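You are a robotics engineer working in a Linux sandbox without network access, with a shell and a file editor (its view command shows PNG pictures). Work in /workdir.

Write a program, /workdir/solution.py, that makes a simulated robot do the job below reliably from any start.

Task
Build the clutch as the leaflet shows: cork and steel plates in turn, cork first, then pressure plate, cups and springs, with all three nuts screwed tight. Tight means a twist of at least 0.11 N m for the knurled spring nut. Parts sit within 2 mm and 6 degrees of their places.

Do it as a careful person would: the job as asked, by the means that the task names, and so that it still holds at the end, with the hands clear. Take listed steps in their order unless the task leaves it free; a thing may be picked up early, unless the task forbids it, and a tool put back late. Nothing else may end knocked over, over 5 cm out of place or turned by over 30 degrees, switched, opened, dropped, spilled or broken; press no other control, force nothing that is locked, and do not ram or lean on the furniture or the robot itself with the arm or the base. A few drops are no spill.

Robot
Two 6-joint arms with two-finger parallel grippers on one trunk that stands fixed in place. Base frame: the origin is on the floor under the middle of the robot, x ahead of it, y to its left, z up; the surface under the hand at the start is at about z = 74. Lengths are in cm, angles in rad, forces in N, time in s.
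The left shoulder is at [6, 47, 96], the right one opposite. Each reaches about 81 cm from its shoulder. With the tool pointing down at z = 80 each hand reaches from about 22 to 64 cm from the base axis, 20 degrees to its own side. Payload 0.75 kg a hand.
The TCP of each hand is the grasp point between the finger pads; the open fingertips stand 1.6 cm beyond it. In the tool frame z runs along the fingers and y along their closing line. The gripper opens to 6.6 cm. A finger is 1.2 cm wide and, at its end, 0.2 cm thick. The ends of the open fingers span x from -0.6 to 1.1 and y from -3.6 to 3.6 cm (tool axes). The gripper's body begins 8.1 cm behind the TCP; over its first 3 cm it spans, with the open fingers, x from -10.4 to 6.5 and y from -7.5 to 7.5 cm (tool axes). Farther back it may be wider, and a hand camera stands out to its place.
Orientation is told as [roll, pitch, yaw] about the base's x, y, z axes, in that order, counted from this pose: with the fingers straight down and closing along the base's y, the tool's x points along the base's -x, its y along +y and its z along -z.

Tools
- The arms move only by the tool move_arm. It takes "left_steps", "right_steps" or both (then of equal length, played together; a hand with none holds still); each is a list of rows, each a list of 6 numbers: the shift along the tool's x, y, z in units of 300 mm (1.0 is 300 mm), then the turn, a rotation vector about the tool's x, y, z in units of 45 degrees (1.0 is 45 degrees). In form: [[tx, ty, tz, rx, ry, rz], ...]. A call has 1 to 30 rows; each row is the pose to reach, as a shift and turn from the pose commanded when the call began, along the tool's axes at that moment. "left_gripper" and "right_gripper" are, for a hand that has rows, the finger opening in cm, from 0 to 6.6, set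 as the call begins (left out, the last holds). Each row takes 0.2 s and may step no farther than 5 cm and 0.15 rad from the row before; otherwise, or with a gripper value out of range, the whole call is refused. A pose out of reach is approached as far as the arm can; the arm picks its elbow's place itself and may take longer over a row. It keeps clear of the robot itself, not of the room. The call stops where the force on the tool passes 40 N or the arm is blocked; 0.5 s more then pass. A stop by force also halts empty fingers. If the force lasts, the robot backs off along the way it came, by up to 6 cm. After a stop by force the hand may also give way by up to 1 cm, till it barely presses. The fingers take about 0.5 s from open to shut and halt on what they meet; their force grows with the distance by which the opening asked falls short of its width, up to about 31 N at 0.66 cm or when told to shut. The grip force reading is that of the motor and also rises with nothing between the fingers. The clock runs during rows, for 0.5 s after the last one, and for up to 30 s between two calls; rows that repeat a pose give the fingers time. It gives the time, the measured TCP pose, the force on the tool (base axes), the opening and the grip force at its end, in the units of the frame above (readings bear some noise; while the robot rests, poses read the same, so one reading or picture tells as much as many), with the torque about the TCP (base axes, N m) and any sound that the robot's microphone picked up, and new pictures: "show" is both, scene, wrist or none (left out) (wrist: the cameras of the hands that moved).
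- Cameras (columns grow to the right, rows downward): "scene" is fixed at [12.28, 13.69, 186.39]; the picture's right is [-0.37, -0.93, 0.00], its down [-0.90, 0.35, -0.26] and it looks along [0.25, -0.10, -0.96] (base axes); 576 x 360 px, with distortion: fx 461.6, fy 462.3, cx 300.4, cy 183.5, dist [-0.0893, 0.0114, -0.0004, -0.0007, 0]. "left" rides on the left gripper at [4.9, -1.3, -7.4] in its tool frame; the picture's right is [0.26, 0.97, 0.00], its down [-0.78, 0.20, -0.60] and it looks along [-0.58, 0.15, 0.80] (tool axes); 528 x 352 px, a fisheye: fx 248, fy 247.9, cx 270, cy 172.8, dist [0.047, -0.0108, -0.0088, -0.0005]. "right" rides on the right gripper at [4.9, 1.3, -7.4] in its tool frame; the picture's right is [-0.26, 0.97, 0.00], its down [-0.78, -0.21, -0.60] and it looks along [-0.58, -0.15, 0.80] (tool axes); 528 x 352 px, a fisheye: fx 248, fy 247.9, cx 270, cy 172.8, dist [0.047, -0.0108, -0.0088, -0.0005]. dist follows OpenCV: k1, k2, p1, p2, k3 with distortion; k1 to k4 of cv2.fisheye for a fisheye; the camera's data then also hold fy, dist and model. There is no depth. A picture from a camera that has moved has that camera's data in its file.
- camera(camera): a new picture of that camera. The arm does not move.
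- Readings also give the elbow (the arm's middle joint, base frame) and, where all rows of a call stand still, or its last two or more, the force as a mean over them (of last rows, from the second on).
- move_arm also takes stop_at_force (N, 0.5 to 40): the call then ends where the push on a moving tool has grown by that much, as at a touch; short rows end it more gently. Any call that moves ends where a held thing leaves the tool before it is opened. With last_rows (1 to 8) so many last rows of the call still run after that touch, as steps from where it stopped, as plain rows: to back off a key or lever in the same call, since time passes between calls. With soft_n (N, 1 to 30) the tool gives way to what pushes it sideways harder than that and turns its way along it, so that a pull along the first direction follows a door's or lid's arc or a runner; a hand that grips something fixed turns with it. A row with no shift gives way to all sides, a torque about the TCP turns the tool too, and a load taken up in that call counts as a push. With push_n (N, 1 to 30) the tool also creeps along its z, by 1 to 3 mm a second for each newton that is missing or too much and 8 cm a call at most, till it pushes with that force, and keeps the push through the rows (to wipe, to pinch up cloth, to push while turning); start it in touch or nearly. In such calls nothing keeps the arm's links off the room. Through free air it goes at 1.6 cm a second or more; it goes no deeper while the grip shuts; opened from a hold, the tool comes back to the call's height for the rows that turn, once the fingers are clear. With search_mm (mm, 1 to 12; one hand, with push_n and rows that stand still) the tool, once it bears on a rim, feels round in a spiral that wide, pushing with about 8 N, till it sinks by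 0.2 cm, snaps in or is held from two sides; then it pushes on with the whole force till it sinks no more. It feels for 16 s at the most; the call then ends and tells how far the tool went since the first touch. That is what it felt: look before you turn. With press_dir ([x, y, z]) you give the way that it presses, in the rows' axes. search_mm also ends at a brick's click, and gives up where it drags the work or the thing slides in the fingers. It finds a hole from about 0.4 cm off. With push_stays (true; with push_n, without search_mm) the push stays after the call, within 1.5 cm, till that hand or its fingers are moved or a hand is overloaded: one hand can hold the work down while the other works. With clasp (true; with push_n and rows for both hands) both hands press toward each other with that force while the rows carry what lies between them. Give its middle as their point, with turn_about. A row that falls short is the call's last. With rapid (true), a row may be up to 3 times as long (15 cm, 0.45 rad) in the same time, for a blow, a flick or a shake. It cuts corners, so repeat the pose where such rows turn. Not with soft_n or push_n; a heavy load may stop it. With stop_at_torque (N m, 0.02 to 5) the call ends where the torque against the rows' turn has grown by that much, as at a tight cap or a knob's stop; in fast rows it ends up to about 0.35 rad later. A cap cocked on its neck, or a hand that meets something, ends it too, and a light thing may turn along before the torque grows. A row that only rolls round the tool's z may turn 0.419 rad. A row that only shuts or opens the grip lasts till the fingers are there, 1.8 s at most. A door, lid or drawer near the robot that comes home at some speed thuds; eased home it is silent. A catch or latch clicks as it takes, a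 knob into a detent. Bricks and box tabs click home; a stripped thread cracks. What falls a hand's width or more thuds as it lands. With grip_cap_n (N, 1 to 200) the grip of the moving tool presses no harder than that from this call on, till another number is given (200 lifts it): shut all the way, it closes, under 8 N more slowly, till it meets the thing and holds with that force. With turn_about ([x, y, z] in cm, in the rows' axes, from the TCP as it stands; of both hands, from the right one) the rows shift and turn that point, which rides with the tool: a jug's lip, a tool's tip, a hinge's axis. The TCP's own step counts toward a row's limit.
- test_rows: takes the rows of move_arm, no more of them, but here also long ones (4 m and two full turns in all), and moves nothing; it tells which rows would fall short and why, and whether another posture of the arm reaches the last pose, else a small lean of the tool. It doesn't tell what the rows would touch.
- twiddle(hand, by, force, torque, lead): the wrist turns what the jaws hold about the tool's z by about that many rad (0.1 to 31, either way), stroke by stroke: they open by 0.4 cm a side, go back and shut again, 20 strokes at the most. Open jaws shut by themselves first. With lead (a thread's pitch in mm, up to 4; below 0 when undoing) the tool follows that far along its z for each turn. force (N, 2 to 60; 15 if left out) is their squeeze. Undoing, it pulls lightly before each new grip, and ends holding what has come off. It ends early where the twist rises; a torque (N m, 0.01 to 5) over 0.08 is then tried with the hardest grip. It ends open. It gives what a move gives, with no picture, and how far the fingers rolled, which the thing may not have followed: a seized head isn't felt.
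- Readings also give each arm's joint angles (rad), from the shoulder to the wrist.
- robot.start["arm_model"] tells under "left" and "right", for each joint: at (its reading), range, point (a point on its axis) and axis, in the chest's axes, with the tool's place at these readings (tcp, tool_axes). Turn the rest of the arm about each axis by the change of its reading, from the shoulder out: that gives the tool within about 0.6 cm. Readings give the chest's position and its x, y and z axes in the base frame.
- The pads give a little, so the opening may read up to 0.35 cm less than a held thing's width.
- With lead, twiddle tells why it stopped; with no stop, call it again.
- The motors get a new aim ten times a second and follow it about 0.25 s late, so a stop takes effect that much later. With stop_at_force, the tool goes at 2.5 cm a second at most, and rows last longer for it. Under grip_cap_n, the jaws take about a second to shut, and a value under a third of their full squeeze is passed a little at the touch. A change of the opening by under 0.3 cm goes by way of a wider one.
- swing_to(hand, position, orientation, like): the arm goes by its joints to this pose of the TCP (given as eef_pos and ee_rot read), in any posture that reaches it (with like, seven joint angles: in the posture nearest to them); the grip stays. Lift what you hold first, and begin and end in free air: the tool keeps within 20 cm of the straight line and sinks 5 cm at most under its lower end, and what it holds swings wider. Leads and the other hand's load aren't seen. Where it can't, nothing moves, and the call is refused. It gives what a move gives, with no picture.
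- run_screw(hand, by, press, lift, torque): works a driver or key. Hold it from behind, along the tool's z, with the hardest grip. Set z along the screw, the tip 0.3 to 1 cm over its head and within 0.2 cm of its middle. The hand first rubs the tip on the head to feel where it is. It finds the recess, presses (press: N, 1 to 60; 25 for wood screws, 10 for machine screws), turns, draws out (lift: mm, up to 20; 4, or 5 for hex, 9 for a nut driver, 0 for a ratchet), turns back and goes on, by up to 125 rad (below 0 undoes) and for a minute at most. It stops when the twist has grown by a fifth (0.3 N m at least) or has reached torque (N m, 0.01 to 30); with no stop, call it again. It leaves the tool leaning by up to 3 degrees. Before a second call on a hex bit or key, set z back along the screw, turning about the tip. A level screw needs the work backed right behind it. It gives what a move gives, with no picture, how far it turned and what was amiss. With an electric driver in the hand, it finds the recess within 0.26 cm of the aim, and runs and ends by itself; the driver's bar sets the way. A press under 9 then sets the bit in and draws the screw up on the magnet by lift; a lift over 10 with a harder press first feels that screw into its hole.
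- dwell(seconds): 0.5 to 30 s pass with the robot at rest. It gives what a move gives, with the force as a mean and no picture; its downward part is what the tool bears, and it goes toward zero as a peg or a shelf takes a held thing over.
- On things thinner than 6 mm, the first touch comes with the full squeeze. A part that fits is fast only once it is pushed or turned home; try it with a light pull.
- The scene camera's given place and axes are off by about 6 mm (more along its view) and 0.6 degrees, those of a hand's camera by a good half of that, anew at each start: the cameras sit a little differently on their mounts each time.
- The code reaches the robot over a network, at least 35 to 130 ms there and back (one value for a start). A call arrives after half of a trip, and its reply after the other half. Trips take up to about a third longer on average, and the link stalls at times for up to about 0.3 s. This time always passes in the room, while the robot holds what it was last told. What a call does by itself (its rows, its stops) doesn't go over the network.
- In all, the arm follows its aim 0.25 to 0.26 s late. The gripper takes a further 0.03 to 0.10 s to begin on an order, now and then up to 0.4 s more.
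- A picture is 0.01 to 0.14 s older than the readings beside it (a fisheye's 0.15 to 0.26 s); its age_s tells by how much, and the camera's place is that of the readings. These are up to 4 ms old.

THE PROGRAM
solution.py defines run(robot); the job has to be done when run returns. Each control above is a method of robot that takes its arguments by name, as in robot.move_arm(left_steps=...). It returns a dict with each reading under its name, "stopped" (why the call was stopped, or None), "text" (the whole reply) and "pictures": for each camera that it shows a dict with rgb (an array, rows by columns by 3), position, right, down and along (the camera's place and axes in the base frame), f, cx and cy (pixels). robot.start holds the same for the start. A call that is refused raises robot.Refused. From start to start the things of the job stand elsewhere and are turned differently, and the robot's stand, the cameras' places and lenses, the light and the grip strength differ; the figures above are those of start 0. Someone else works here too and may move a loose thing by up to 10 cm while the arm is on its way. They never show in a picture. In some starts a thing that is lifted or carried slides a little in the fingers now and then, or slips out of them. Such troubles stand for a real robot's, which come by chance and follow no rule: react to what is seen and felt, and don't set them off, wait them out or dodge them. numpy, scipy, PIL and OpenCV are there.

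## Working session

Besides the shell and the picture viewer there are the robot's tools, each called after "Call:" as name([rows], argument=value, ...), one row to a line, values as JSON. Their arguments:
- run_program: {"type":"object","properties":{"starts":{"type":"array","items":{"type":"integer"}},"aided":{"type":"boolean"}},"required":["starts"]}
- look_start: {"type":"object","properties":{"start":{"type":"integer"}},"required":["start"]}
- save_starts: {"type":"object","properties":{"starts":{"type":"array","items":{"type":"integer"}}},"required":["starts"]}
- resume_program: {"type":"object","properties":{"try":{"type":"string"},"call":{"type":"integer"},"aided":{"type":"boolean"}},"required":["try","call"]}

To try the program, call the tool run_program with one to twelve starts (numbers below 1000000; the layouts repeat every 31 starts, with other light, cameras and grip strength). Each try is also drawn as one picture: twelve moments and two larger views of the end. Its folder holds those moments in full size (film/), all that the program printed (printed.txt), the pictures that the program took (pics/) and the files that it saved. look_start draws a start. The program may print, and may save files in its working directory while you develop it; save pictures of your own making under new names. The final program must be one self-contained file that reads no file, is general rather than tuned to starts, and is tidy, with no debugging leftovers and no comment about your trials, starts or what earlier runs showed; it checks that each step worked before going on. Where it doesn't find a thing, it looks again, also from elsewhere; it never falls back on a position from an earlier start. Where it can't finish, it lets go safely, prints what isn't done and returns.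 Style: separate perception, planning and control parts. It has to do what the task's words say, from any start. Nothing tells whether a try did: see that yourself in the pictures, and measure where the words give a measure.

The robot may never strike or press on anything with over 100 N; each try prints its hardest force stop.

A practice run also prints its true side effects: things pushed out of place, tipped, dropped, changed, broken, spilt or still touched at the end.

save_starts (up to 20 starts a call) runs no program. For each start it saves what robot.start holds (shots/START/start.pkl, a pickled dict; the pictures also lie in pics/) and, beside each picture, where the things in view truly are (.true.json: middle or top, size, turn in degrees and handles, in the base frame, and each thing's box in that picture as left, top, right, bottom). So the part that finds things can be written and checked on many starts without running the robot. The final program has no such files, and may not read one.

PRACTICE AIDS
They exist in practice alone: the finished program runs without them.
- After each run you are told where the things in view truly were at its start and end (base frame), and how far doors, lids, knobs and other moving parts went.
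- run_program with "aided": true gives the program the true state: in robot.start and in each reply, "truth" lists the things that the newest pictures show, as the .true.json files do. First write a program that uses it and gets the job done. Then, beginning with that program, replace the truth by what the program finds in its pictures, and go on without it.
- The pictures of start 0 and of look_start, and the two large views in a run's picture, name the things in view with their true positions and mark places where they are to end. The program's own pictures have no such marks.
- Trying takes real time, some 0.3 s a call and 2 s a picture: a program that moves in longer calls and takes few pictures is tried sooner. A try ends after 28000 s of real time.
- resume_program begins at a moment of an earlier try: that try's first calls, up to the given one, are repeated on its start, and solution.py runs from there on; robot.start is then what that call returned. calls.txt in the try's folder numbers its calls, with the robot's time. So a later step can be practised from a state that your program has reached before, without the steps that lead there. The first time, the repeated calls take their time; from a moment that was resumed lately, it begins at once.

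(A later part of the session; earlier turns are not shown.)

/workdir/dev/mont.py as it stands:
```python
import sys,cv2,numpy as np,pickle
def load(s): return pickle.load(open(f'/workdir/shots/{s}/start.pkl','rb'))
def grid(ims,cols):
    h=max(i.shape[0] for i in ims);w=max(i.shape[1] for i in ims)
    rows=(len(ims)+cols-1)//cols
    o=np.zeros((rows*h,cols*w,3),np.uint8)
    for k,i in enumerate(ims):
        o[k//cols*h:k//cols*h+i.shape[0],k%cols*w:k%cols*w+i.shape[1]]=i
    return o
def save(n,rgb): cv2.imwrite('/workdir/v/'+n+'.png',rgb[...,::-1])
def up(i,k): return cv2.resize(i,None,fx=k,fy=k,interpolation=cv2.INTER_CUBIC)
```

```bash
cd /workdir; head -c 14000 runs/029_start111/notes.txt
```

```text
[0] mount left [-0.09 -0.1   0.05] 0.84
[0] mount right [ 0.08  0.02 -0.2 ] 0.87
[6] basket [51.21 23.95 74.28] yaw -90.1 lean 0.4 0.5264241630721946
[7] leaflet [18.61  6.67  0.23] yaw -3.5 lean 0.1 0.708857396558683
[24] suspect pressure plate 0.67 [45.37 -5.13 76.55] yaw 9.5 lean 11.0
[24] suspect steel plate 0.68 [ 38.99 -14.73  76.46] yaw 2.2 lean 0.9
[24] suspect steel plate 0.58 [ 52.62 -15.3   76.21] yaw -22.0 lean 4.7
[24] suspect steel plate 0.20 [39.69 -0.94 76.5 ] yaw -2.7 lean 0.0
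[25] identify steel plate [39.67 -0.95 76.43] yaw -16.1 lean 0.2 0.49 282 ('TRUE', [40.0, -1.0, 76.4], -106.0, 0)
[25]    colour 0.75
[25] suspect cork plate 0.66 [43.31 49.1  76.52] yaw -18.9 lean 0.4
[25] suspect cork plate 0.65 [42.82 62.93 76.65] yaw 26.2 lean 0.7
[25] suspect cork plate 0.63 [56.93 49.63 76.64] yaw -7.0 lean 0.5
[25] suspect cork plate 0.54 [56.36 63.38 76.75] yaw -12.9 lean 1.0
[27] identify cork plate [56.4  63.48 76.6 ] yaw -13.0 lean 0.3 0.72 288 ('TRUE', [56.6, 63.5, 76.5], -73.0, 0)
[27]    colour 1.00
[27] suspect spring cup 0.31 [61.74 32.8  75.4 ] yaw 0.0 lean 0.0
[28] identify spring cup [61.63 32.73 74.99] yaw -0.0 lean 0.1 0.59 69 ('TRUE', [61.9, 32.8, 75.0], -104.0, 0)
[28]    there spring cup 0.59 0.51 0.92
[28] suspect spring cup 0.29 [31.74 44.05 75.4 ] yaw 0.0 lean 0.0
[29] identify spring cup [31.81 43.82 75.02] yaw -0.0 lean 0.1 0.55 70 ('TRUE', [32.0, 43.8, 75.0], 175.0, 0)
[29]    there spring cup 0.55 0.48 0.92
[29] suspect spring cup 0.27 [30.99 38.55 75.4 ] yaw 0.0 lean 0.0
[30] identify spring cup [30.96 38.37 75.01] yaw -0.0 lean 0.1 0.59 67 ('TRUE', [31.2, 38.4, 75.0], 101.0, 0)
[30]    there spring cup 0.59 0.50 0.88
[30] suspect nut 0.23 [61.24 20.05 75.4 ] yaw 0.0 lean 0.0
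[31] identify nut [61.5  19.46 74.83] yaw -0.0 lean 0.1 0.61 98 ('TRUE', [61.8, 19.6, 74.8], -39.0, 0)
[31]    there nut 0.61 0.51 0.98
[31] suspect nut 0.20 [41.24 15.55 75.4 ] yaw 0.0 lean 0.0
[32] identify nut [41.08 15.49 74.87] yaw -0.0 lean 0.1 0.60 90 ('TRUE', [38.1, 31.2, 74.8], 137.0, 0)
[32]    there nut 0.60 0.46 0.94
[32] suspect nut 0.11 [37.74 31.3  75.4 ] yaw 0.0 lean 0.0
[33] identify nut [37.83 31.15 74.8 ] yaw -0.0 lean 0.1 0.62 92 ('TRUE', [38.1, 31.2, 74.8], 137.0, 0)
[33]    there nut 0.62 0.49 0.95
[33] suspect spring 0.27 [ 63.24 -14.95  75.4 ] yaw 0.0 lean 0.0
[35] identify spring [ 63.53 -15.03  75.52] yaw -0.0 lean 0.2 0.56 100 ('TRUE', [63.7, -15.1, 75.5], -124.0, 0)
[35]    there spring 0.56 0.43 0.92
[35] suspect spring 0.24 [36.24 25.55 75.4 ] yaw 0.0 lean 0.0
[37] identify spring [36.24 25.5  75.54] yaw 0.0 lean 0.2 0.60 100 ('TRUE', [36.5, 25.6, 75.5], -28.0, 0)
[37]    there spring 0.60 0.50 0.86
[37] suspect spring 0.19 [29.99 27.55 75.4 ] yaw 0.0 lean 0.0
[38] identify spring [30.28 27.89 75.46] yaw -0.0 lean 0.1 0.62 100 ('TRUE', [30.5, 28.0, 75.5], -106.0, 0)
[38]    there spring 0.62 0.51 0.93
[38] STOCK []
[38] SEAT cork plate sim 149 real 266
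[38] MOVE cork plate 0.37 left 0 True [43.31 49.1  76.52] yaw -18.9 lean 0.4
[39] sight cork plate [43.38 49.13 76.64] yaw -18.8 lean 0.2 0.71 235 [0.07 0.03 0.12] ('TRUE', [43.5, 49.1, 76.5], -79.0, 0)
[39]    colour 1.00
[40] sight cork plate [43.37 49.13 76.66] yaw -18.9 lean 0.3 0.66 229 [-0.02 -0.    0.02] ('TRUE', [43.5, 49.1, 76.5], -79.0, 0)
[40]    colour 1.00
[41]     edge -0.90 [-0.13  0.04 -0.06 -0.  ]
[42]     edge -0.87 [0.2  0.01 0.1  0.  ]
[43]     edge -0.19 [ 0.04 -0.02  0.12  0.  ]
[44] gap 1.72 of 1.8099999999999996 [ 0.09 -0.1   0.08 -0.  ]
[45] held [ 0.12 -0.04 -0.06 -0.07  0.22 -0.96] 0.65 195 gap 1.72 [43.45 49.21 81.35] yaw -77.9 lean 0.3 ('TRUE', [43.6, 49.2, 81.2], -78.0, 1)
[46] held [ 0.04  0.03  0.29 -0.18 -0.04 -2.02] 0.65 195 gap 1.72 [51.07 24.17 85.83] yaw -147.7 lean 0.3 ('TRUE', [51.4, 24.2, 85.6], -148.0, 0)
[46]   basket 0.52 286 [51.17 23.92 74.07] yaw -90.2 lean 0.5 ('TRUE', [51.5, 24.0, 78.3], -90.0, 0)
[46]   in basket [-0.18 -0.17 11.77] yaw -57.5 lean 0.7
[48]     edge -1.03 [-0.05  0.09 -0.05  0.01]
[48] held [-0.    0.    0.    0.03  0.    0.01] 0.69 194 gap 1.72 [51.28 23.89 83.71] yaw -150.6 lean 0.3 ('TRUE', [51.6, 23.9, 83.4], -150.0, 0)
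[48]   basket 0.51 265 [51.23 23.91 74.09] yaw -90.3 lean 0.5 ('TRUE', [51.5, 24.0, 78.3], -90.0, 0)
[48]   in basket [ 0.09 -0.    9.63] yaw -60.3 lean 0.3
[48] lined [ 0.    0.09 -0.03  0.01]
[49]     edge -2.05 [ 0.   -0.    0.02  0.01]
[49] held [-0.    0.   -0.01 -0.04 -0.17 -0.01] 0.69 194 gap 1.72 [51.28 23.96 81.65] yaw -150.6 lean 0.3 ('TRUE', [51.5, 24.0, 81.4], -150.0, 1)
[49]   basket 0.52 238 [51.24 23.92 74.07] yaw -90.3 lean 0.5 ('TRUE', [51.5, 24.0, 78.3], -90.0, 0)
[49]   in basket [ 0.01 -0.01  7.58] yaw -60.2 lean 0.4
[49] lined [ 0.01  0.01 -0.    0.  ]
[50]     edge -0.85 [-0.12  0.02 -0.35 -0.01]
[51]     edge -0.48 [-0.1   0.09 -0.4  -0.01]
[52] felt in [ 0.05  0.1   0.31 -0.01]
[52] lowered [ 0.05  0.1   0.31 -0.01]
[53] opened 2.30 from 1.72
[54]   basket 0.54 398 [51.19 23.91 74.1 ] yaw -90.2 lean 0.5 ('TRUE', [51.5, 24.0, 78.3], -90.0, 0)
[54]   seat fits [0.57 0.16 0.17 0.25 0.2  0.28 0.18 0.19 0.16 0.18 0.17 0.28 0.17 0.29 0.14 0.2  0.22]
[54]   seat fit [ 0.02 -0.11  4.45] yaw 0.0 lean 0.5 0.65 189
[54]    colour 0.75
[54] LAID cork plate hang -0.02 [ 0.02 -0.11  4.45] yaw 0.0 lean 0.5 want [0.  0.  4.5] yaw 0.0 lean 0.0 ('TRUE', [51.4, 24.0, 78.3], -150.0, 0) ('TRUE', [51.5, 24.0, 78.3], -90.0, 0)
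[54] SEAT steel plate sim 181 real 319
[54] ASIDE pressure plate 0.09 right
[56] sight pressure plate [45.35 -5.02 76.77] yaw 9.2 lean 10.5 0.69 139 [-0.02  0.11  0.21] ('TRUE', [45.7, -5.2, 77.1], 160.0, 11)
[56]    colour 0.86
[57] sight pressure plate [45.35 -5.03 76.79] yaw 9.5 lean 10.5 0.66 132 [ 0.   -0.01  0.02] ('TRUE', [45.7, -5.2, 77.1], 160.0, 11)
[57]    colour 0.99
[58]     edge -0.95 [-0.13  0.05  0.1   0.  ]
[59]     edge -0.75 [-0.12 -0.12 -0.21 -0.  ]
[60]     edge -0.35 [ 0.36  0.24  0.5  -0.  ]
[61]     edge 0.00 [-0.15 -0.07 -0.03  0.  ]
[62]     edge 0.00 [ 0.05 -0.08 -0.02 -0.  ]
[63]     edge 0.43 [ 0.03  0.07  0.01 -0.  ]
[64] gap 1.2 of 1.2 [-0.09 -0.04 -0.13 -0.  ]
[65] held [-0.05 -0.04  0.    0.69 -0.04  0.3 ] 0.77 107 gap 1.20 [45.28 -4.96 81.2 ] yaw 9.3 lean 10.5 ('TRUE', [45.6, -5.2, 81.5], 160.0, 11)
[66] STOPPED stopped in row 17 (right hand): the held thing left the tool; the commanded pose is now the measured one
[66] SETBACK a part slipped out of the fingers
[68] suspect pressure plate 0.64 [ 50.04 -22.49  75.92] yaw 29.6 lean 17.4
[68] ASIDE pressure plate 1.40 right
[69] sight pressure plate [ 50.1  -22.44  76.08] yaw 30.0 lean 18.1 0.79 133 [0.06 0.04 0.16] ('TRUE', [50.3, -22.7, 76.4], 59.0, 19)
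[69]    colour 0.90
[70] sight pressure plate [ 50.1  -22.44  76.07] yaw 30.0 lean 18.4 0.77 129 [ 0.   -0.   -0.01] ('TRUE', [50.3, -22.7, 76.4], 59.0, 19)
[70]    colour 0.89
[71]     edge -0.90 [ 0.13  0.07  0.17 -0.  ]
[72]     edge -0.70 [ 0.1   0.05  0.06 -0.01]
[73]     edge -0.18 [-0.06  0.01  0.04  0.01]
[74] gap 1.2 of 1.2 [-0.13 -0.03 -0.    0.01]
[75] held [-0.05 -0.01  0.   -0.27  0.2   0.66] 0.78 93 gap 1.20 [ 50.08 -22.43  80.49] yaw 29.7 lean 18.2 ('TRUE', [50.4, -22.7, 80.7], 59.0, 19)
[76] held [ 0.01 -0.   -0.01 -0.02 -0.05  0.  ] 0.83 93 gap 1.20 [ 38.54 -27.81  79.06] yaw -3.0 lean 0.7 ('TRUE', [38.8, -27.9, 79.4], 27.0, 1)
[78]     edge -0.88 [ 0.01  0.09  0.07 -0.  ]
[79]     edge -0.17 [-0.08  0.02  0.03 -0.  ]
[79] put miss [-0.08  0.02 -0.02 -0.  ]
[80] opened 1.66 from 1.20
[81] sight pressure plate [ 38.29 -27.89  74.44] yaw -2.9 lean 0.2 0.81 136 [-0.02 -0.01  0.06] ('TRUE', [38.6, -27.9, 74.8], 27.0, 0)
[81]    colour 1.00
[81] MOVE steel plate 1.53 left -15 True [39.67 -0.95 76.43] yaw -16.1 lean 0.2
[84] sight steel plate [39.55 -1.06 76.72] yaw -16.1 lean 0.4 0.78 217 [-0.12 -0.11  0.3 ] ('TRUE', [40.0, -1.0, 76.4], -106.0, 0)
[84]    colour 1.00
[85] sight steel plate [39.58 -1.09 76.71] yaw -16.2 lean 0.6 0.76 216 [ 0.03 -0.03 -0.01] ('TRUE', [40.0, -1.0, 76.4], -106.0, 0)
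[85]    colour 1.00
[86]     edge -0.98 [-0.02 -0.01  0.02  0.  ]
[87]     edge -0.81 [ 0.    0.01  0.05 -0.  ]
[88]     edge -0.17 [-0.07  0.12 -0.19 -0.  ]
[89]     edge -0.18 [ 0.15 -0.06  0.27  0.01]
[90]     edge 0.00 [ 0.05 -0.01 -0.04  0.  ]
[91] gap 1.32 of 1.3450000000000002 [ 0.01 -0.    0.15 -0.  ]
[92] held [-0.06 -0.02 -0.07 -0.67  0.56  1.45] 0.69 168 gap 1.32 [39.49 -0.83 81.08] yaw 42.3 lean 0.5 ('TRUE', [39.9, -0.8, 80.7], -107.0, 0)
[94] held [-0.11 -0.01  0.28  3.96 -0.97  1.86] 0.62 169 gap 1.31 [51.39 23.98 86.82] yaw -120.8 lean 13.6 ('TRUE', [51.7, 24.0, 86.6], 89.0, 14)
[94]   basket 0.46 201 [51.15 24.02 74.06] yaw -90.2 lean 0.4 ('TRUE', [51.5, 24.0, 78.3], -90.0, 0)
[94]   in basket [ 0.12  0.19 12.76] yaw -30.6 lean 13.3
[96]     edge -0.79 [-0.04  0.01 -0.14 -0.  ]
[96] held [-0.   -0.    0.01  0.07  0.07 -0.06] 0.67 169 gap 1.31 [51.23 24.15 84.57] yaw -119.9 lean 10.2 ('TRUE', [51.6, 24.1, 84.4], 90.0, 10)
[96]   basket 0.50 205 [51.18 23.99 74.06] yaw -90.1 lean 0.1 ('TRUE', [51.5, 24.0, 78.3], -90.0, 0)
[96]   in basket [-0.14  0.07 10.51] yaw -29.7 lean 10.1
[96] lined [-0.06 -0.06 -0.14 -0.  ]
[97]     edge -2.16 [0.01 0.02 0.16 0.  ]
[97] held [-0.01 -0.    0.    0.12  0.    0.12] 0.60 169 gap 1.31 [51.17 24.07 82.24] yaw -120.2 lean 10.5 ('TRUE', [51.5, 24.1, 82.0], 90.0, 11)
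[97]   basket 0.51 233 [51.17 24.02 74.01] yaw -90.3 lean 0.1 ('TRUE', [51.5, 24.0, 78.3], -90.0, 0)
[97]   in basket [-0.05  0.01  8.23] yaw -29.9 lean 10.6
[97] lined [-0.01  0.03  0.12 -0.  ]
[98]     edge -1.66 [0.02 0.03 0.03 0.  ]
[99]     edge -0.24 [ 0.06  0.05  0.07 -0.  ]
[99] lowered [ 0.06  0.05 -0.01 -0.  ]
[100]     edge 0.00 [-0.01 -0.3  -0.02  0.  ]
[100] hooked [-0.01  0.08 -0.09  0.  ] [ 0.01 -1.    0.  ]
[101] opened 2.12 from 1.31
[102]   basket 0.53 375 [51.2  24.01 74.12] yaw -90.1 lean 0.1 ('TRUE', [51.5, 24.0, 78.3], -90.0, 0)
[102]   seat fits [0.45 0.29 0.32 0.38 0.25 0.32 0.22 0.39 0.33 0.3  0.31 0.38 0.26 0.41 0.3  0.36 0.21]
[102]   seat fit [ 0.11 -0.09  4.79] yaw 30.2 lean 1.3 0.52 163
[102]    colour 1.00
[102] LAID steel plate hang 0.18 [ 0.11 -0.09  4.79] yaw 30.2 lean 1.3 want [0.  0.  4.7] yaw 30.0 lean 0.0 ('TRUE', [51.5, 24.0, 78.5], 90.0, 0) ('TRUE', [51.5, 24.0, 78.3], -90.0, 0)
[102] SEAT cork plate sim 294 real 543
[102] MOVE cork plate 0.37 left 0 True [42.82 62.93 76.65] yaw 26.2 lean 0.7
[103] sight cork plate [42.85 62.98 76.66] yaw 26.2 lean 0.2 0.72 238 [0.03 0.05 0.01] ('TRUE', [43.0, 62.9, 76.5], -94.0, 0)
[103]    colour 1.00
[104] sight cork plate [42.85 62.99 76.68] yaw 26.2 lean 0.1 0.68 229 [0.01 0.01 0.02] ('TRUE', [43.0, 62.9, 76.5], -94.0, 0)
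[104]    colour 1.00
[105]     edge -0.88 [-0.03  0.06  0.08  0.  ]
[106]     edge -0.76 [-0.04 -0.06 -0.04 -0.  ]
[107]     edge -0.22 [-0.02 -0.05  0.03 -0.  ]
[108] gap 1.71 of 1.8099999999999996 [ 0.06  0.04 -0.05 -0.  ]
[109] held [ 0.09 -0.04  0.02 -0.06  0.1  -0.22] 0.67 194 gap 1.71 [42.6  62.97 81.1 ] yaw -93.4 lean 0.6 ('TRUE', [42.7, 62.9, 80.9], -93.0, 0)
[110] STOPPED stopped in row 14 (left hand): the held thing left the tool; the commanded pose is now the measured one
[110] SETBACK a part slipped out of the fingers
[115]   basket 0.53 529 [51.22 23.91 74.02] yaw -90.1 lean 0.3 ('TRUE', [51.5, 24.0, 78.3], -90.0, 0)
[115]   seat fits [0.23 0.13 0.18 0.18 0.21 0.21 0.17 0.22 0.17 0.19 0.19 0.19 0.19 0.18 0.2  0.18 0.18]
[115]   seat fit [0.09 0.11 4.75] yaw -18.0 lean 3.6 0.30 186
[115]    colour 0.11
[115] LAID cork plate not seen
[116]   basket 0.47 510 [51.15 24.06 74.05] yaw -90.3 lean 0.1 ('TRUE', [51.5, 24.0, 78.3], -90.0, 0)
[116]   seat fits [0.24 0.23 0.24 0.23 0.21 0.2  0.23 0.21 0.23 0.2  0.21 0.14 0.21 0.2  0.18 0.22 0.17]
[116]   seat fit [ 0.02 -0.11  4.69] yaw -0.1 lean 3.3 0.26 274
[116]    colour 0.01
[116] LAID cork plate not seen
[117]   basket 0.55 505 [51.14 23.91 74.  ] yaw -90.1 lean 0.0 ('TRUE', [51.5, 24.0, 78.3], -90.0, 0)
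[117]   seat fits [0.31 0.19 0.12 0.17 0.15 0.23 0.15 0.23 0.15 0.19 0.14 0.19 0.17 0.19 0.16 0.23 0.21]
[117]   seat fit [ 0.12 -0.02  4.57] yaw -0.4 lean 2.4 0.34 281
[117]    colour 0.09
[117] LAID cork plate not seen
[117] SETBACK no cork plate is in its place
[120] MOVE cork plate 0.52 left 0 True [56.93 49.63 76.64] yaw -7.0 lean 0.5
[121] sight cork plate [56.9  49.71 76.64] yaw -7.1 lean 0.3 0.70 236 [-0.04  0.08  0.  ] ('TRUE', [57.1, 49.7, 76.5], -67.0, 0)
[121]    colour 1.00
[122] sight cork plate [56.89 49.67 76.66] yaw -7.0 lean 0.3 0.68 229 [-0.   -0.03  0.02] ('TRUE', [57.1, 49.7, 76.5], -67.0, 0)
[122]    colour 1.00
[123]     edge -0.69 [ 0.12 -0.05  0.11 -0.  ]
[124]     edge -0.74 [ 0.17  0.08  0.25 -0.  ]
[125]     edge 0.00 [-0.07  0.03  0.2  -0.  ]
[126]     edge 0.31 [ 0.14  0.01 -0.14  0.  ]
[127]     edge -0.18 [-0.15 -0.04 -0.22  0.  ]
[128]     edge -0.21 [ 0.07 -0.04  0.17  0.  ]
[129] gap 1.74 of 1.8099999999999996 [ 0.33 -0.03  0.13 -0.  ]
[130] held [ 0.04 -0.03 -0.17 -0.6   0.33 -0.22] 0.63 192 gap 1.74 [56.64 49.69 81.14] yaw -6.8 lean 0.7 ('TRUE', [56.9, 49.7, 80.9], -67.0, 1)
[131] held [ 0.01  0.    0.01 -0.05  0.23  0.02] 0.64 192 gap 1.74 [51.28 24.07 86.45] yaw -30.0 lean 0.4 ('TRUE', [51.6, 24.1, 86.1], -90.0, 1)
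[131]   basket 0.57 285 [51.13 24.04 74.07] yaw -90.1 lean 0.2 ('TRUE', [51.5, 24.0, 78.3], -90.0, 0)
[131]   in basket [ 0.01  0.16 12.37] yaw 60.1 lean 0.2
[133]     edge -0.94 [-0.02 -0.01 -0.09  0.  ]
[133] held [-0.    0.    0.    0.01 -0.05 -0.01] 0.64 192 gap 1.74 [51.14 24.09 83.76] yaw -30.2 lean 0.2 ('TRUE', [51.5, 24.1, 83.4], -90.0, 0)
[133]   basket 0.52 254 [51.13 24.05 74.11] yaw -90.2 lean 0.2 ('TRUE', [51.5, 24.0, 78.3], -90.0, 0)
[133]   in basket [-0.01  0.02  9.65] yaw 60.0 lean 0.1
[133] lined [-0.02 -0.01 -0.05 -0.  ]
[134]     edge -2.07 [-0.04  0.06 -0.06 -0.  ]
[134] held [-0.    0.    0.01 -0.12 -0.08  0.  ] 0.63 192 gap 1.74 [51.17 24.02 81.74] yaw -30.2 lean 0.1 ('TRUE', [51.5, 24.0, 81.4], -90.0, 0)
[134]   basket 0.47 219 [51.16 24.03 74.11] yaw -90.3 lean 0.3 ('TR
```

```bash
cd /workdir; ls runs/029_start111/ runs/029_start111/pics | head -40; ls runs/029_start111/pics | awk -F_ '$1>=108 && $1<=125'; cat dev/x2.py dev/u2.py; sed -n 1,200p dev/lib.py
```

```text
runs/029_start111/:
calls.txt
film
film.png
log.pkl
notes.txt
pics
printed.txt
solution.py

runs/029_start111/pics:
000_left.json
000_left.png
000_right.json
000_right.png
000_scene.json
000_scene.png
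003_left.json
003_left.png
004_left.json
004_left.png
006_left.json
006_left.png
007_left.json
007_left.png
009_left.json
009_left.png
010_left.json
010_left.png
012_left.json
012_left.png
013_left.json
013_left.png
015_left.json
015_left.png
016_left.json
016_left.png
018_left.json
018_left.png
019_left.json
109_right.json
109_right.png
113_left.json
113_left.png
114_left.json
114_left.png
122_left.json
122_left.png
124_left.json
124_left.png
from lib import *
run=sys.argv[1]
L=read_log(run);ims=[]
for k,(n,kw,r) in enumerate(L):
    if isinstance(r,dict) and 'right' in r.get('pictures',{}):
        ims.append((k,r['pictures']['right']['rgb']))
print([k for k,_ in ims][:80])
sel=[i for i in ims if i[0] in map(int,sys.argv[2:])]
save('a',grid([label(im.copy(),str(k)) for k,im in sel],3))
from lib import *
# crops: run k,k,k  x0 y0 w h zoom
ims=[];x0,y0,w,h,z=map(int,sys.argv[1:6])
for a in sys.argv[6:]:
    run,ks=a.split(':');L=read_log(run)
    ks=range(*map(int,ks.split('-'))) if '-' in ks else map(int,ks.split(','))
    for k in ks:
        for c,d in L[k][2].get('pictures',{}).items():
            if c!='scene': ims.append(label(up(np.ascontiguousarray(d['rgb'][y0:y0+h,x0:x0+w]),z),str(k)))
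save('a',grid(ims,max(1,1600//(w*z))))
import os,glob,pickle,json,sys
os.environ['OPENBLAS_NUM_THREADS']='1'
for f in sorted(glob.glob('/workdir/src/*.py')): exec(compile(open(f).read(),f,'exec'))
from mont import load,grid,save,up
np.set_printoptions(suppress=True,linewidth=200,precision=2)
def read_cam(d):
    u,_,v=np.linalg.svd(np.c_[d['right'],d['down'],d['along']]);return pose(u@v,d['position'])
def overlay(pic,items,k=3,crop=None,mask=False,gamma=1):
    im=(255*(np.clip(pic.colour,0,255)/255)**gamma).astype(np.uint8)
    if mask: im[pic.free==0]=im[pic.free==0]//2+np.array([0,0,100],np.uint8)
    im=up(im,k).copy();U=[]
    for it,col in zip(items,[(0,255,0),(255,0,255),(0,255,255),(255,255,0)]*9):
        P,D,s=it[0].edges(pic.eye_in(it[1]));u=pic.project(apply(it[1],P[s]));u=u[pic.shows(u)];U.append(u)
        for a in u: cv2.circle(im,tuple(int(v) for v in ((a+.5)*k-.5)*4),3,col,-1,cv2.LINE_AA,2)
    if crop:
        u=np.concatenate(U);c=((u.min(0)+u.max(0))/2 if len(u) else np.array([264,100]))
        x0=int(np.clip(c[0]-crop[0]/2,0,528-crop[0]));y0=int(np.clip(c[1]-crop[1]/2,0,352-crop[1]))
        im=im[y0*k:(y0+crop[1])*k,x0*k:(x0+crop[0])*k]
    return np.ascontiguousarray(im)
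def label(im,t):
    cv2.putText(im,t,(3,14),0,.5,(0,0,0),3);cv2.putText(im,t,(3,14),0,.5,(255,255,0),1);return im
def shape_bundle(views,names,prior,spreads=(2,1.5,1,1,.8,.7,.7),sig=.3):
    """views: [pic, shape, guess, pose]; tunes class attributes"""
    cls=type(views[0][1]);x0=np.array([getattr(cls,n) for n in names],float)
    for sp in spreads:
        H=np.eye(len(names))/sig**2;x=np.array([getattr(cls,n) for n in names],float);b=H@(x0-x)
        for v in views:
            pic,sh,g,T=v;f=fit_shape(pic,sh,g,prior,(sp,),T);v[3]=T=f.pose
            eye=pic.eye_in(T);P,D,s=sh.edges(eye);s=s&pic.shows(pic.project(apply(T,P)))
            if s.sum()<8: continue
            m,w,J,_=edge_offsets(pic,T,P[s],D[s],sp);S=[];w=w*.15
            for n in names:
                a=getattr(cls,n);setattr(cls,n,a+1e-4);S.append(np.sum(J[:,:3]*(sh.edges(eye)[0]-P)[s],1)/1e-4);setattr(cls,n,a)
            S=np.array(S).T;A=np.linalg.inv(J.T*w@J+prior);C=S.T*w@J
            H+=S.T*w@S-C@A@C.T;b+=S.T*w@m-C@A@(J.T*w@m+prior@step_between(T,g))
        for n,v in zip(names,x+np.linalg.solve(H,b)): setattr(cls,n,float(v))
    print(', '.join('%s %.3f(%.3f)'%(n,getattr(cls,n),e) for n,e in zip(names,np.sqrt(np.diag(np.linalg.inv(H))))))
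def start_pic(S,h):
    d=S['pictures'][h];pic=Picture(d,read_cam(d));f=None
    for hull in Fingertips(S[h+'_finger_gap']).hulls(): pic.hide(apply(f.pose,hull))
    return pic
def read_log(path):
    L=[]
    with open(glob.glob('/workdir/runs/%s/log.pkl'%path)[0],'rb') as f:
        while True:
            try: L.append(pickle.load(f))
            except EOFError: return L
def shots_of(L,cal):
    return [Shot(h,cal.linkage[h].joints(read_tool(r,h)),r[h+'_finger_gap'],r['pictures'][h]) for n,kw,r in L if isinstance(r,dict) for h in SIDES if h in r.get('pictures',{})]
def standing(p): return flat_pose(p[0,3],p[1,3],TABLE,yaw_of(p))
def calibrate(L,most=40):
    S=L[0][2];cal=Calibration(S);SH=shots_of(L,cal);tr={};B=None
    for sh in SH[:2]:
        side=SIDES[sh.hand];cal.learn_mount(sh);pic=cal.picture(sh);f=find_tray(pic,Tray(side),np.array([48,10+32*side,74.]),22)
        tr[sh.hand]=Thing(Tray(side),standing(f.pose));cal.note(sh,pic,tr[sh.hand],f)
    cal.solve(4)
    for k,sh in enumerate(SH[2:most]):
        pic=cal.picture(sh)
        for t in tr.values():
            if pic.shows(pic.project(apply(t.pose,t.shape.edges(None)[0]))).mean()<.35: continue
            f=nearby_fit(pic,t.shape,t.pose,doubt(1,1,2,2))
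            if merit(f)<.6: f=max(f,find_tray(pic,t.shape,t.pose[:3,3],5),key=merit)
            if merit(f)>.55: cal.note(sh,pic,t,f)
        cal.solve(2)
    return cal,SH,tr
def all_truth(L):
    things=[]
    for n,kw,r in L:
        for t in (r.get('truth',[]) if isinstance(r,dict) else []):
            things=[o for o in things if np.linalg.norm(np.array(o['centre'])-t['centre'])>.6 or o['name']!=t['name']]+[t]
    return things
KIND={'cork plate':CorkPlate,'steel plate':SteelPlate,'pressure plate':PressurePlate,'spring cup':Cup,'clutch spring':Spring,'knurled spring nut':Nut}
class _U(pickle.Unpickler):
    def persistent_load(s,i): return None
    def find_class(s,m,n):
        if m=='<run_path>': return globals().get(n) or type(n,(),{})
        return super().find_class(m,n)
def state(run,n): return _U(open(glob.glob('/workdir/runs/%s*/state_%d.pkl'%(run,n))[0],'rb')).load()[1]
def survey_data(run):
    p=sorted(glob.glob('/workdir/runs/%s/state_*.pkl'%run),key=lambda p:int(p.split('_')[-1][:-4]))[0]
    sc,shots=_U(open(p,'rb')).load()[1][:2];L=read_log(run)[:27]
    return sc,shots,all_truth(L)
def saved(run,k=0): return _U(open(sorted(glob.glob('/workdir/runs/%s/state_*.pkl'%run),key=lambda p:int(p.split('_')[-1][:-4]))[k],'rb')).load()[1]

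def note(*a): pass
def tell(T): return '%s yaw %.1f lean %.1f' % (T[:3, 3].round(2), yaw_of(T) / DEG, lean_of(T) / DEG)
def true_near(*a): return ''
def in_tool(a, b): return np.r_[b[:3, 3] - a[:3, 3], turn_vector(b[:3, :3] @ a[:3, :3].T) / DEG]
class _J(pickle.Unpickler):
    def persistent_load(s,i): return None
    def find_class(s,m,n): return globals()[n] if m=='sol' else super().find_class(m,n)
def job_at(run,n): return _J(open('/tmp/rp/%s/job_%d.pkl'%(run,n),'rb')).load()
def shot_at(L,cal,k):
    r=L[k][2];h=[h for h in SIDES if h in r.get('pictures',{})][0]
    return Shot(h,cal.linkage[h].joints(read_tool(r,h)),r[h+'_finger_gap'],r['pictures'][h])
```

```bash
cd /workdir; cat src/c_vision.py
```

```text
# --------------------------------------------------------------------------
# Perception: pictures, and fitting shapes to them
# --------------------------------------------------------------------------

Fit = namedtuple("Fit", "pose information support count")
WIDE_SPREADS = (8, 6, 5, 4, 3, 2, 1.5, 1, 0.8)


class Picture:
    """One picture of a hand's fisheye camera, taken from the pose `camera`."""

    def __init__(self, data, camera):
        self.camera = camera
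        self.focal = np.array([data["f"], data["fy"]], np.float32)
        self.centre = np.array([data["cx"], data["cy"]], np.float32)
        self.lens = [float(k) for k in data["dist"]]
        self.colour = cv2.GaussianBlur(data["rgb"].astype(np.float32), (0, 0), 0.5)
        self.slope_x = cv2.Scharr(self.colour, -1, 1, 0, scale=1 / 32)
        self.slope_y = cv2.Scharr(self.colour, -1, 0, 1, scale=1 / 32)
        lit = (data["rgb"].max(axis=2) > 12).astype(np.uint8)
        rim = cv2.convexHull(cv2.findNonZero(cv2.erode(lit, np.ones((3, 3), np.uint8))))
        self.free = cv2.fillConvexPoly(np.zeros_like(lit), rim, 1)
        self.free = cv2.erode(self.free, np.ones((5, 5), np.uint8), borderValue=0)
        grain = np.linalg.norm(self.slope_x, axis=2)[self.free > 0]
        self.faint = max(3.0, 3.0 * np.percentile(grain, 40))
        self.bright = np.percentile(tones_of(self.colour[::4, ::4][self.free[::4, ::4] > 0])[:, 0], 90)
        self.directions = {}

    def distorted(self, angle):
        square, k = angle * angle, self.lens
        return 1 + square * (k[0] + square * (k[1] + square * (k[2] + square * k[3])))

    def pixels(self, points):
        """Pixels of points given in the camera's frame."""
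        radius = np.hypot(points[..., 0], points[..., 1]) + 1e-9
        angle = np.minimum(np.arctan2(radius, points[..., 2]), 1.35)
        return points[..., :2] * (angle * self.distorted(angle) / radius)[..., None] * self.focal + self.centre

    def project(self, points):
        """Pixels of points given in the base frame."""
        return self.pixels(apply(inverse(self.camera), points))

    def rays(self, pixels):
        """Directions of pixels in the base frame."""
        flat = (np.asarray(pixels, float) - self.centre) / self.focal
        radius = np.linalg.norm(flat, axis=-1) + 1e-9
        angle = radius
        for _ in range(6):
            angle = radius / self.distorted(np.minimum(angle, 1.35))
        rays = np.concatenate([flat * (np.sin(angle) / radius)[..., None], np.cos(angle)[..., None]], -1)
        return rays @ self.camera[:3, :3].T

    def on_level(self, pixels, height):
        """Where pixels lie if they show something at this height."""
        rays = self.rays(pixels)
        length = (height - self.camera[2, 3]) / np.minimum(rays[..., 2], -1e-3)
        return self.camera[:3, 3] + rays * length[..., None]

    def eye_in(self, frame):
        return apply(inverse(frame), self.camera[:3, 3])

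    def hide(self, hull, margin=3):
        """Leaves out what a convex body, given by its corners in the base frame, covers."""
        share = np.linspace(0, 1, 4)[:, None, None, None]
        points = hull[None, :, None] * share + hull[None, None, :] * (1 - share)
        outline = cv2.convexHull(np.round(self.project(points.reshape(-1, 3))).astype(np.int32))
        cv2.fillConvexPoly(self.free, outline, 0)
        cv2.polylines(self.free, [outline], True, 0, 2 * margin)

    def shows(self, pixels):
        return sample(self.free, pixels, cv2.INTER_NEAREST) > 0

    def edge_directions(self, blur):
        if blur not in self.directions:
            self.directions[blur] = edge_directions(self.slope_x, self.slope_y, self.free, self.faint, blur)
        return self.directions[blur]


class LevelView:
    """A patch of a picture laid out on a level plane: rows run along x, columns along y."""

    def __init__(self, picture, centre, reach, pitch):
        count = int(reach / pitch)
        steps = np.arange(-count, count + 1, dtype=np.float32) * pitch
        self.points = np.stack(np.broadcast_arrays(
            centre[0] + steps[:, None], centre[1] + steps[None, :], np.float32(centre[2])), -1).astype(np.float32)
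        pixels = picture.project(self.points)
        self.pitch, self.faint = pitch, picture.faint
        self.free = picture.shows(pixels).astype(np.float32)
        sight = picture.camera[:3, 3] - self.points
        distance = np.linalg.norm(sight, axis=2)
        self.clear = (self.free > 0) & (distance < 48) & (sight[..., 2] > 0.55 * distance)
        shrink = pitch * picture.focal[0] / np.linalg.norm(picture.camera[:3, 3] - centre)
        self.colour = sample(cv2.GaussianBlur(picture.colour, (0, 0), 0.3 * shrink + 0.1), pixels)

    def matches(self, outline, yaws, blur, count):
        """The poses at which a flat line drawing best matches the picture's edges."""
        field = edge_directions(cv2.Scharr(self.colour, -1, 0, 1, scale=1 / 32),
                                cv2.Scharr(self.colour, -1, 1, 0, scale=1 / 32),
                                self.free, self.faint, blur / self.pitch)
        layers = [np.ascontiguousarray(field[..., 0]), np.ascontiguousarray(field[..., 1]), self.free]
        scores = []
        for yaw in yaws:
            points, tangents = (rows @ rot_z(yaw).T for rows in outline)
            cells = np.round(points[:, :2] / self.pitch).astype(int)
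            half = np.abs(cells).max(axis=0)
            stencil = np.zeros((3, *(2 * half + 1)), np.float32)
            x, y = tangents[:, 0], tangents[:, 1]
            for layer, values in zip(stencil, (y * y - x * x, -2 * x * y, 1)):
                np.add.at(layer, tuple((cells + half).T), values)
            even, odd, shown = (cv2.filter2D(layer, -1, kernel, borderType=cv2.BORDER_CONSTANT)
                                for layer, kernel in zip(layers, stencil))
            scores.append((even + odd) / (shown + 0.4 * len(points)))
        best, which = np.max(scores, axis=0), np.argmax(scores, axis=0)
        return [(best[cell], flat_pose(*self.points[cell], yaws[which[cell]]))
                for cell in peaks_of(best, max(2.4 * blur, 0.7) / self.pitch, count)]

    def blobs(self, tints):
        """For each tint, how much each place is a small spot of it that stands out on all sides."""
        tones = tones_of(cv2.GaussianBlur(self.colour, (0, 0), 0.25 / self.pitch))
        contrast = np.inf
        for angle in np.arange(8) * np.pi / 8:
            shift = np.round(1.7 * heading(angle)[:2] / self.pitch).astype(int)
            sides = [np.linalg.norm(tones - np.roll(tones, side * shift, (0, 1)), axis=2) for side in (-1, 1)]
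            contrast = np.minimum(contrast, 0.7 * np.minimum(*sides) + 0.3 * np.maximum(*sides))
        return np.array([np.where(self.clear, contrast * likeness(tones, tint), np.nan) for tint in tints], np.float32)


def tones_of(colour):
    """Lightness, redness and yellowness; the last two do not change with the light's strength."""
    red, green, blue = np.moveaxis(np.log(colour + 15), -1, 0)
    return np.stack([0.5 * green, 1.5 * (red - green), green - blue], -1)


def likeness(tones, tint):
    """How well tones lie within a range of redness and yellowness."""
    excess = tones[..., 1:] - np.clip(tones[..., 1:], *np.float32(tint))
    return np.exp(-np.sum(excess ** 2, axis=-1) / (2 * 0.14 ** 2))


def peaks_of(scores, radius, count):
    """The cells of the highest local maxima."""
    peaks = np.argwhere(scores >= cv2.dilate(scores, disc(radius).astype(np.uint8)))
    return [tuple(cell) for cell in peaks[np.argsort(-scores[tuple(peaks.T)])][:count]]


def median_of(maps):
    """The median of some maps where they are not NaN, played down where few are."""
    ranked, count = np.sort(maps, axis=0), np.isfinite(maps).sum(axis=0)
    middle = np.take_along_axis(ranked, np.array([np.maximum(count - 1, 0) // 2, count // 2]), 0).mean(axis=0)
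    return np.nan_to_num(middle * count / (count + 0.5)).astype(np.float32)


def edge_directions(slope_x, slope_y, free, faint, blur):
    """Cosine and sine of twice the direction across the edges, weighted by their presence."""
    xx, yy, xy = (np.einsum("ijk,ijk->ij", a, b) for a, b in (
        (slope_x, slope_x), (slope_y, slope_y), (slope_x, slope_y)))
    weight = free / (xx + yy + np.float32(2 * faint ** 2))
    return cv2.GaussianBlur(np.dstack([(xx - yy) * weight, 2 * xy * weight]), (0, 0), blur)


def sample(image, pixels, method=cv2.INTER_LINEAR):
    grid = np.ascontiguousarray(pixels, np.float32)
    grid = grid.reshape(-1, 1, 2) if grid.ndim < 3 else grid.reshape(-1, *grid.shape[-2:])
    return cv2.remap(image, grid, None, method).reshape(pixels.shape[:-1] + image.shape[2:])


def disc(radius):
    steps = np.arange(-int(radius), int(radius) + 1)
    return (np.hypot(steps[:, None], steps) <= radius).astype(np.float32)


def edge_scores(picture, shape, poses, blur=1.5):
    """How well a shape's edges match the picture at each of some poses close to each other."""
    poses = np.asarray(poses)
    points, tangents, seen = shape.edges(picture.eye_in(poses[len(poses) // 2]))
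    keep = np.flatnonzero(seen)[::1 + seen.sum() // 260]
    points, tangents, scores = points[keep].astype(np.float32), tangents[keep].astype(np.float32), []
    for local in np.array_split((inverse(picture.camera) @ poses).astype(np.float32), 1 + len(poses) // 300):
        turns = local[:, :3, :3].transpose(0, 2, 1)
        places = points @ turns + local[:, None, :3, 3]
        pixels = picture.pixels(places)
        x, y = np.moveaxis(picture.pixels(places + 0.02 * tangents @ turns) - pixels, -1, 0)
        field = sample(picture.edge_directions(blur), pixels)
        match = (field[..., 0] * (y * y - x * x) - field[..., 1] * 2 * x * y) / (x * x + y * y + 1e-9)
        scores.append(match.sum(axis=1) / (picture.shows(pixels).sum(axis=1) + 0.25 * len(keep)))
    return np.concatenate(scores)


def slid(start, reach, spacing, yaws=(0.0,)):
    """Poses on a level grid round a pose, each turned about its own z by the yaws."""
    count = int(round(reach / spacing))
    shifts = np.arange(-count, count + 1) * spacing
    turned = np.array([start @ pose(rot_z(yaw)) for yaw in yaws])
    poses = np.tile(turned, (len(shifts), len(shifts), 1, 1, 1))
    poses[..., 0, 3] += shifts[:, None, None]
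    poses[..., 1, 3] += shifts[None, :, None]
    return poses.reshape(-1, 4, 4)


def edge_offsets(picture, place, points, tangents, spread):
    """Looks across each model edge for the picture's edges.

    Gives the offsets in pixels, their weights, how the offsets answer a step of the
    shape, and how well each point is borne out where it stands.
    """
    local = inverse(picture.camera) @ place
    places = apply(local, points)
    pixels = picture.pixels(places)
    motion = np.stack([(picture.pixels(places + 1e-3 * local[:3, k]) - pixels) / 1e-3 for k in range(3)], -1)
    along = unit(np.einsum("nij,nj->ni", motion, tangents))
    across = np.c_[along[:, 1], -along[:, 0]]
    pull = np.einsum("ni,nij->nj", across, motion)
    reach = 2.5 * spread + 1.5
    offsets = np.linspace(-reach, reach, 2 * int(min(reach / 0.5, max(12, reach))) + 1)
    probes = pixels[:, None] + offsets[None, :, None] * across[:, None]
    slope_x, slope_y = sample(picture.slope_x, probes), sample(picture.slope_y, probes)
    normal = np.linalg.norm(slope_x * across[:, :1, None] + slope_y * across[:, 1:, None], axis=2)
    skew = np.linalg.norm(slope_x * along[:, :1, None] + slope_y * along[:, 1:, None], axis=2)
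    before, here, after = normal[:, :-2], normal[:, 1:-1], normal[:, 2:]
    peak = (here > before) & (here >= after) & picture.shows(probes)[:, 1:-1]
    nudge = np.clip(0.5 * (after - before) / np.maximum(2 * here - before - after, 1e-6), -0.5, 0.5)
    found = offsets[1:-1] + nudge * (offsets[1] - offsets[0])
    strength = peak * np.maximum(here ** 2 - 3 * skew[:, 1:-1] ** 2, 0)
    strength /= strength + picture.faint ** 2 + 0.1 * strength.max(axis=1, keepdims=True)
    chance = strength * np.exp(-0.5 * (found / spread) ** 2)
    total = chance.sum(axis=1) + 1e-9
    mean = (chance * found).sum(axis=1) / total
    variance = (chance * found ** 2).sum(axis=1) / total - mean ** 2
    weight = total / (total + 0.25) / (variance + 0.15 + 0.1 * spread ** 2)
    borne = (strength * np.exp(-0.5 * (found / 0.7) ** 2)).max(axis=1)
    return mean, weight, np.c_[pull, np.cross(points, pull)], borne


def doubt(shift, rise, lean, spin):
    """Information matrix of a guessed pose from its spreads in cm and degrees."""
    return np.diag(1 / np.array([shift, shift, rise, lean * DEG, lean * DEG, spin * DEG]) ** 2)


def in_axes(information, rotation):
    """An information matrix for a frame whose axes are the columns of a rotation."""
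    both = np.kron(np.eye(2), rotation)
    return both.T @ information @ both


def fit_shape(picture, shape, guess, prior, spreads=(2.5, 2, 1.5, 1, 0.8, 0.7), start=None):
    """Draws a shape onto the picture's edges; `prior` tells how far the guess is trusted."""
    place = guess if start is None else start
    for spread in spreads:
        points, tangents, seen = shape.edges(picture.eye_in(place))
        seen = seen & picture.shows(picture.project(apply(place, points)))
        if seen.sum() < 8:
            return Fit(guess, np.zeros((6, 6)), 0.0, 0)
        for _ in range(2):
            offset, weight, answer, borne = edge_offsets(picture, place, points[seen], tangents[seen], spread)
            weighted = 0.15 * answer.T * weight
            information = weighted @ answer
            step = np.linalg.solve(information + prior, weighted @ offset + prior @ step_between(place, guess))
            place = place @ step_pose(step)
    return Fit(place, information, borne.mean(), int(seen.sum()))


def find_fingertips(picture, gap):
    """Fits the fingertips in a picture whose camera is placed in the tool's frame, least surely along its view."""
    sight = unit(Fingertips(0).ends().mean(axis=0) - picture.camera[:3, 3])
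    across = unit(np.cross(sight, (0, 1, 0)))
    shape, axes, steps = Fingertips(gap), np.array([across, np.cross(sight, across), sight]), np.arange(-1.1, 1.11, 0.1)
    poses = np.array([pose(None, shift @ axes) for shift in itertools.product(steps, steps, 2.2 * steps)])
    return fit_shape(picture, shape, np.eye(4), in_axes(doubt(0.4, 0.8, 0.35, 0.35), axes),
                     start=poses[np.argmax(edge_scores(picture, shape, poses, 2))])


def merit(fit):
    """How surely a fit shows its shape: well borne out along much of its edges."""
    return fit.support * fit.count / (fit.count + 25)


def tone_of(picture, points):
    """The usual tones of the picture at some points, and how many of the points it shows."""
    pixels = picture.project(points)
    shown = pixels[picture.shows(pixels)]
    return np.median(tones_of(sample(picture.colour, shown)), axis=0) if len(shown) else np.zeros(3), len(shown)


def tray_merit(picture, tray, fit):
    """The merit of a tray's fit, or none unless a fair share of it shows as a white board."""
    tones, count = tone_of(picture, apply(fit.pose, tray.face()))
    return merit(fit) * (count > 0.2 * len(tray.face()) and tones[0] > picture.bright - 0.22 and tones[2] < 0.28)


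def find_tray(picture, tray, centre, reach):
    """Looks for a tray near a point on the table; the camera's pose may be far off."""
    view = LevelView(picture, centre + tray.top * UP, reach + tray.size, 0.4)
    matches = view.matches(tray.outline(), np.arange(-20, 21, 4) * DEG, 0.7, 2 + int(reach / 6))
    return max((fit_shape(picture, tray, raised(place, -tray.top), doubt(2, 2, 4, 3), WIDE_SPREADS)
                for _, place in matches), key=lambda fit: tray_merit(picture, tray, fit))


def find_leaflet(picture, leaflet, guess):
    poses = slid(guess, 16, 1.0, np.arange(-16, 17, 4) * DEG)
    best = np.argsort(-edge_scores(picture, leaflet, poses, 4))[:40:8]
    return max((fit_shape(picture, leaflet, poses[k], doubt(2, 0.3, 0.5, 3), WIDE_SPREADS) for k in best), key=merit)


def turned_fit(picture, shape, guess, prior):
    """Fits a round shape whose centre is about known but not its turn."""
    period = 2 * np.pi / shape.symmetry
    poses = slid(guess, 0.2, 0.2, np.arange(-period / 2, period / 2, 3 * DEG))
    start = poses[np.argmax(edge_scores(picture, shape, poses, 1.0))]
    return fit_shape(picture, shape, start, prior)


def screened_fit(picture, shape, guess, prior, screens):
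    """Fits a shape that lies very close to a guess, and that other things partly hide."""
    return fit_shape(picture, Screened(shape, guess, screens, picture.camera), guess, prior, (2, 1.2, 0.8, 0.7))


def best_turned(picture, shape, fit, prior, screens=()):
    """A part's fit, or one at another turn about its axis if that is clearly better borne out."""
    if not shape.symmetry:
        return fit
    period = 2 * np.pi / shape.symmetry
    poses = slid(fit.pose, 0, 1, wrap(np.arange(6 * DEG, period - 5 * DEG, 2 * DEG), period))
    scores = edge_scores(picture, shape, poses, 1.0).astype(np.float32)
    other = max((screened_fit(picture, shape, poses[k], prior, screens) for k, _ in peaks_of(scores[:, None], 3, 3)), key=merit)
    return other if merit(other) > merit(fit) + 0.03 else fit


def find_plates(picture, shape, centre, reach, count, prior):
    """Fits of a kind of plate that lies about level with a point and within reach of it."""
    view = LevelView(picture, centre, reach + 6, 0.16)
    return [turned_fit(picture, shape, place, prior)
            for score, place in view.matches(shape.outline(), [0.0], 0.16, count) if score > 0.12]


def nearby_fit(picture, shape, guess, prior, reach=0.6):
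    """Fits a shape that lies close to a guess."""
    poses = slid(guess, reach, 0.15, (-2 * DEG, 0, 2 * DEG))
    return fit_shape(picture, shape, guess, prior, start=poses[np.argmax(edge_scores(picture, shape, poses))])


def filling(picture, shape, place):
    """How much a small part's outline is filled with its tint, and how much the tint lies just outside it."""
    steps = np.arange(-2.6, 2.61, 0.2)
    sight = unit(place[:3, 3] - picture.camera[:3, 3])
    across = unit(np.cross(sight, picture.camera[:3, 0]))
    plane = (place[:3, 3] + steps[:, None, None] * across + steps[:, None] * np.cross(sight, across)).reshape(-1, 3)
    rays = plane[:, None] + steps[4:-4:2, None] * unit(plane - picture.camera[:3, 3])[:, None]
    depth = cylinder_distance(apply(inverse(place), rays), shape.radius, shape.bottom, shape.top).min(axis=1)
    pixels = picture.project(plane)
    like, shown = likeness(tones_of(sample(picture.colour, pixels)), shape.tint), picture.shows(pixels)
    return [np.sum(like[zone & shown]) / (np.sum(zone & shown) + 1) for zone in (
        depth < -0.05, (depth > 0.15) & (depth < 0.5))]


def all_round(picture, shape, place):
    """How well the weakest third of a small part's outline is borne out."""
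    points, tangents, seen = shape.edges(picture.eye_in(place))
    pixels = picture.project(apply(place, points))
    seen = seen & picture.shows(pixels)
    if seen.sum() < 15:
        return 0.0
    x, y = (pixels[seen] - picture.project(place[:3, 3])).T
    share = np.exp(5 * np.cos(np.arctan2(y, x)[:, None] - np.arange(12) * np.pi / 6) - 5)
    sectors = edge_offsets(picture, place, points[seen], tangents[seen], 0.8)[3] @ share / (share.sum(axis=0) + 0.5)
    return np.sort(sectors[share.sum(axis=0) > 1])[:4].mean()


def step_across(picture, place, radius, height):
    """How much the lightness of a round body changes across a circle on it."""
    x, y, _ = picture.eye_in(place)
    arcs = [arc(radius, height + shift, 16, np.arctan2(y, x) - 1.1, np.arctan2(y, x) + 1.1)[0] for shift in (-0.17, 0.17)]
    below, above = (tones_of(sample(picture.colour, picture.project(apply(place, points))))[:, 0] for points in arcs)
    return np.abs(above - below).mean()


def is_lying(place):
    return abs(place[2, 2]) < 0.7


def best_slid(picture, shape, guess, reach, spacing):
    """The score and the pose of the best match of a shape within reach of a guess."""
    poses = slid(guess, reach, spacing)
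    scores = edge_scores(picture, shape, poses, 1.2)
    return scores.max(), poses[np.argmax(scores)]


def resting_fit(picture, shape, start):
    """Fits a small part that rests about as given."""
    prior = in_axes(doubt(0.4, 0.12, 0.5, 6 if is_lying(start) else 0.5), start[:3, :3])
    return fit_shape(picture, shape, start, prior, (1.5, 1, 0.8, 0.7))


def coloured_share(picture, shape, place, screens=()):
    """The share of a plate's top that has the redness of its kind; less is asked where glare pales it."""
    face, (low, high) = shape.face(), shape.redness
    pixels = picture.project(apply(place, face))
    seen = picture.shows(pixels) & ~screened(screens, place, face + 0.3 * UP, picture.eye_in(place))
    if seen.sum() < 20:
        return 0.0
    colour = sample(picture.colour, pixels[seen])
    redness = tones_of(colour)[:, 1]
    return np.mean((redness > np.where(colour[:, 0] > 248, 0.45 * low, low)) & (redness < high))


def is_there(picture, shape, fit, expected=False):
    """Whether a fit truly shows a part; less is asked where the part is `expected`."""
    if isinstance(shape, Plate):
        note('   colour %.2f' % coloured_share(picture, shape, fit.pose))
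        return merit(fit) > (0.28 if expected else 0.37) and coloured_share(picture, shape, fit.pose) > 0.35
    fill, outline = filling(picture, shape, fit.pose)[0], all_round(picture, shape, fit.pose)
    note('   there', shape.name, '%.2f %.2f %.2f' % (fit.support, outline, fill))
    if isinstance(shape, Cup):
        return fill > 0.3 and outline > 0.18 if expected else fill > 0.55 and outline > 0.23
    return outline > 0.1 and fill > (0.3 if expected or outline > 0.22 else 0.55)


def is_mounted(picture, shape, fit, basket):
    """Whether a fit shows a part in the basket, whose own edges are easily taken for the part's."""
    if isinstance(shape, Cup):
        return merit(fit) > 0.32
    if isinstance(shape, Sleeve):
        note('   fill %.2f' % filling(picture, shape, fit.pose)[0])
        return filling(picture, shape, fit.pose)[0] > (0.45 if isinstance(shape, Nut) else 0.36)
    note('   colour %.2f' % coloured_share(picture, shape, fit.pose, [basket]))
    return merit(fit) > 0.25 and coloured_share(picture, shape, fit.pose, [basket]) > 0.5


def likelihood(picture, shape, fit):
    """A measure by which to choose among fits of a small part."""
    inside, outside = filling(picture, shape, fit.pose)
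    return 0.5 * fit.support + 0.5 * all_round(picture, shape, fit.pose) + 0.3 * (inside - outside) + 0.04 * fit.pose[2, 2]


def find_sleeve(picture, shape, feet):
    """Fits a small part that stands or lies in any way near one of some points."""
    starts = [best_slid(picture, shape, shifted(rest, foot), 1.8, 0.15) for foot in feet for rest in shape.rests()]
    starts.sort(key=lambda start: -start[0] - (not is_lying(start[1])))
    fit = max((resting_fit(picture, shape, start) for _, start in starts[:8 + 2 * len(feet)]),
              key=lambda fit: likelihood(picture, shape, fit))
    if isinstance(shape, Nut) and is_lying(fit.pose):
        steps = [step_across(picture, fit.pose, shape.collar, side * shape.shoulder) for side in (1, -1)]
        fit = resting_fit(picture, shape, fit.pose @ pose(rot_x(np.pi * np.argmax(steps))))
    return fit


def find_basket(picture, basket, centre, reach, yaw=None):
    """Looks for the basket near a point: first for its blue base, then for its wall; a known yaw is favoured."""
    view = LevelView(picture, centre + basket.base_top * UP, reach + 8, 0.4)
    blue = view.free * (view.colour[..., 2] > 1.2 * view.colour[..., 0] + 4)
    around = cv2.filter2D(blue, -1, disc(9.5 / view.pitch), borderType=cv2.BORDER_CONSTANT)
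    base = view.points[around >= 0.9 * around.max()].mean(axis=0)
    view = LevelView(picture, np.array([*base[:2], TABLE + basket.wall_top]), 11, 0.16)
    fits = [turned_fit(picture, basket, raised(place, -basket.wall_top), doubt(0.6, 0.5, 1, 3))
            for _, place in view.matches(basket.outline(), [0.0], 0.16, 3)]
    best = max(fits, key=merit)
    return max((fit_shape(picture, basket, best.pose @ pose(rot_z(k * np.pi / 3)), doubt(0.6, 0.5, 1, 3))
                for k in range(6)),
               key=lambda fit: merit(fit) + 0.12 * (yaw is not None and abs(wrap(yaw_of(fit.pose) - yaw)) < np.pi / 6))
```

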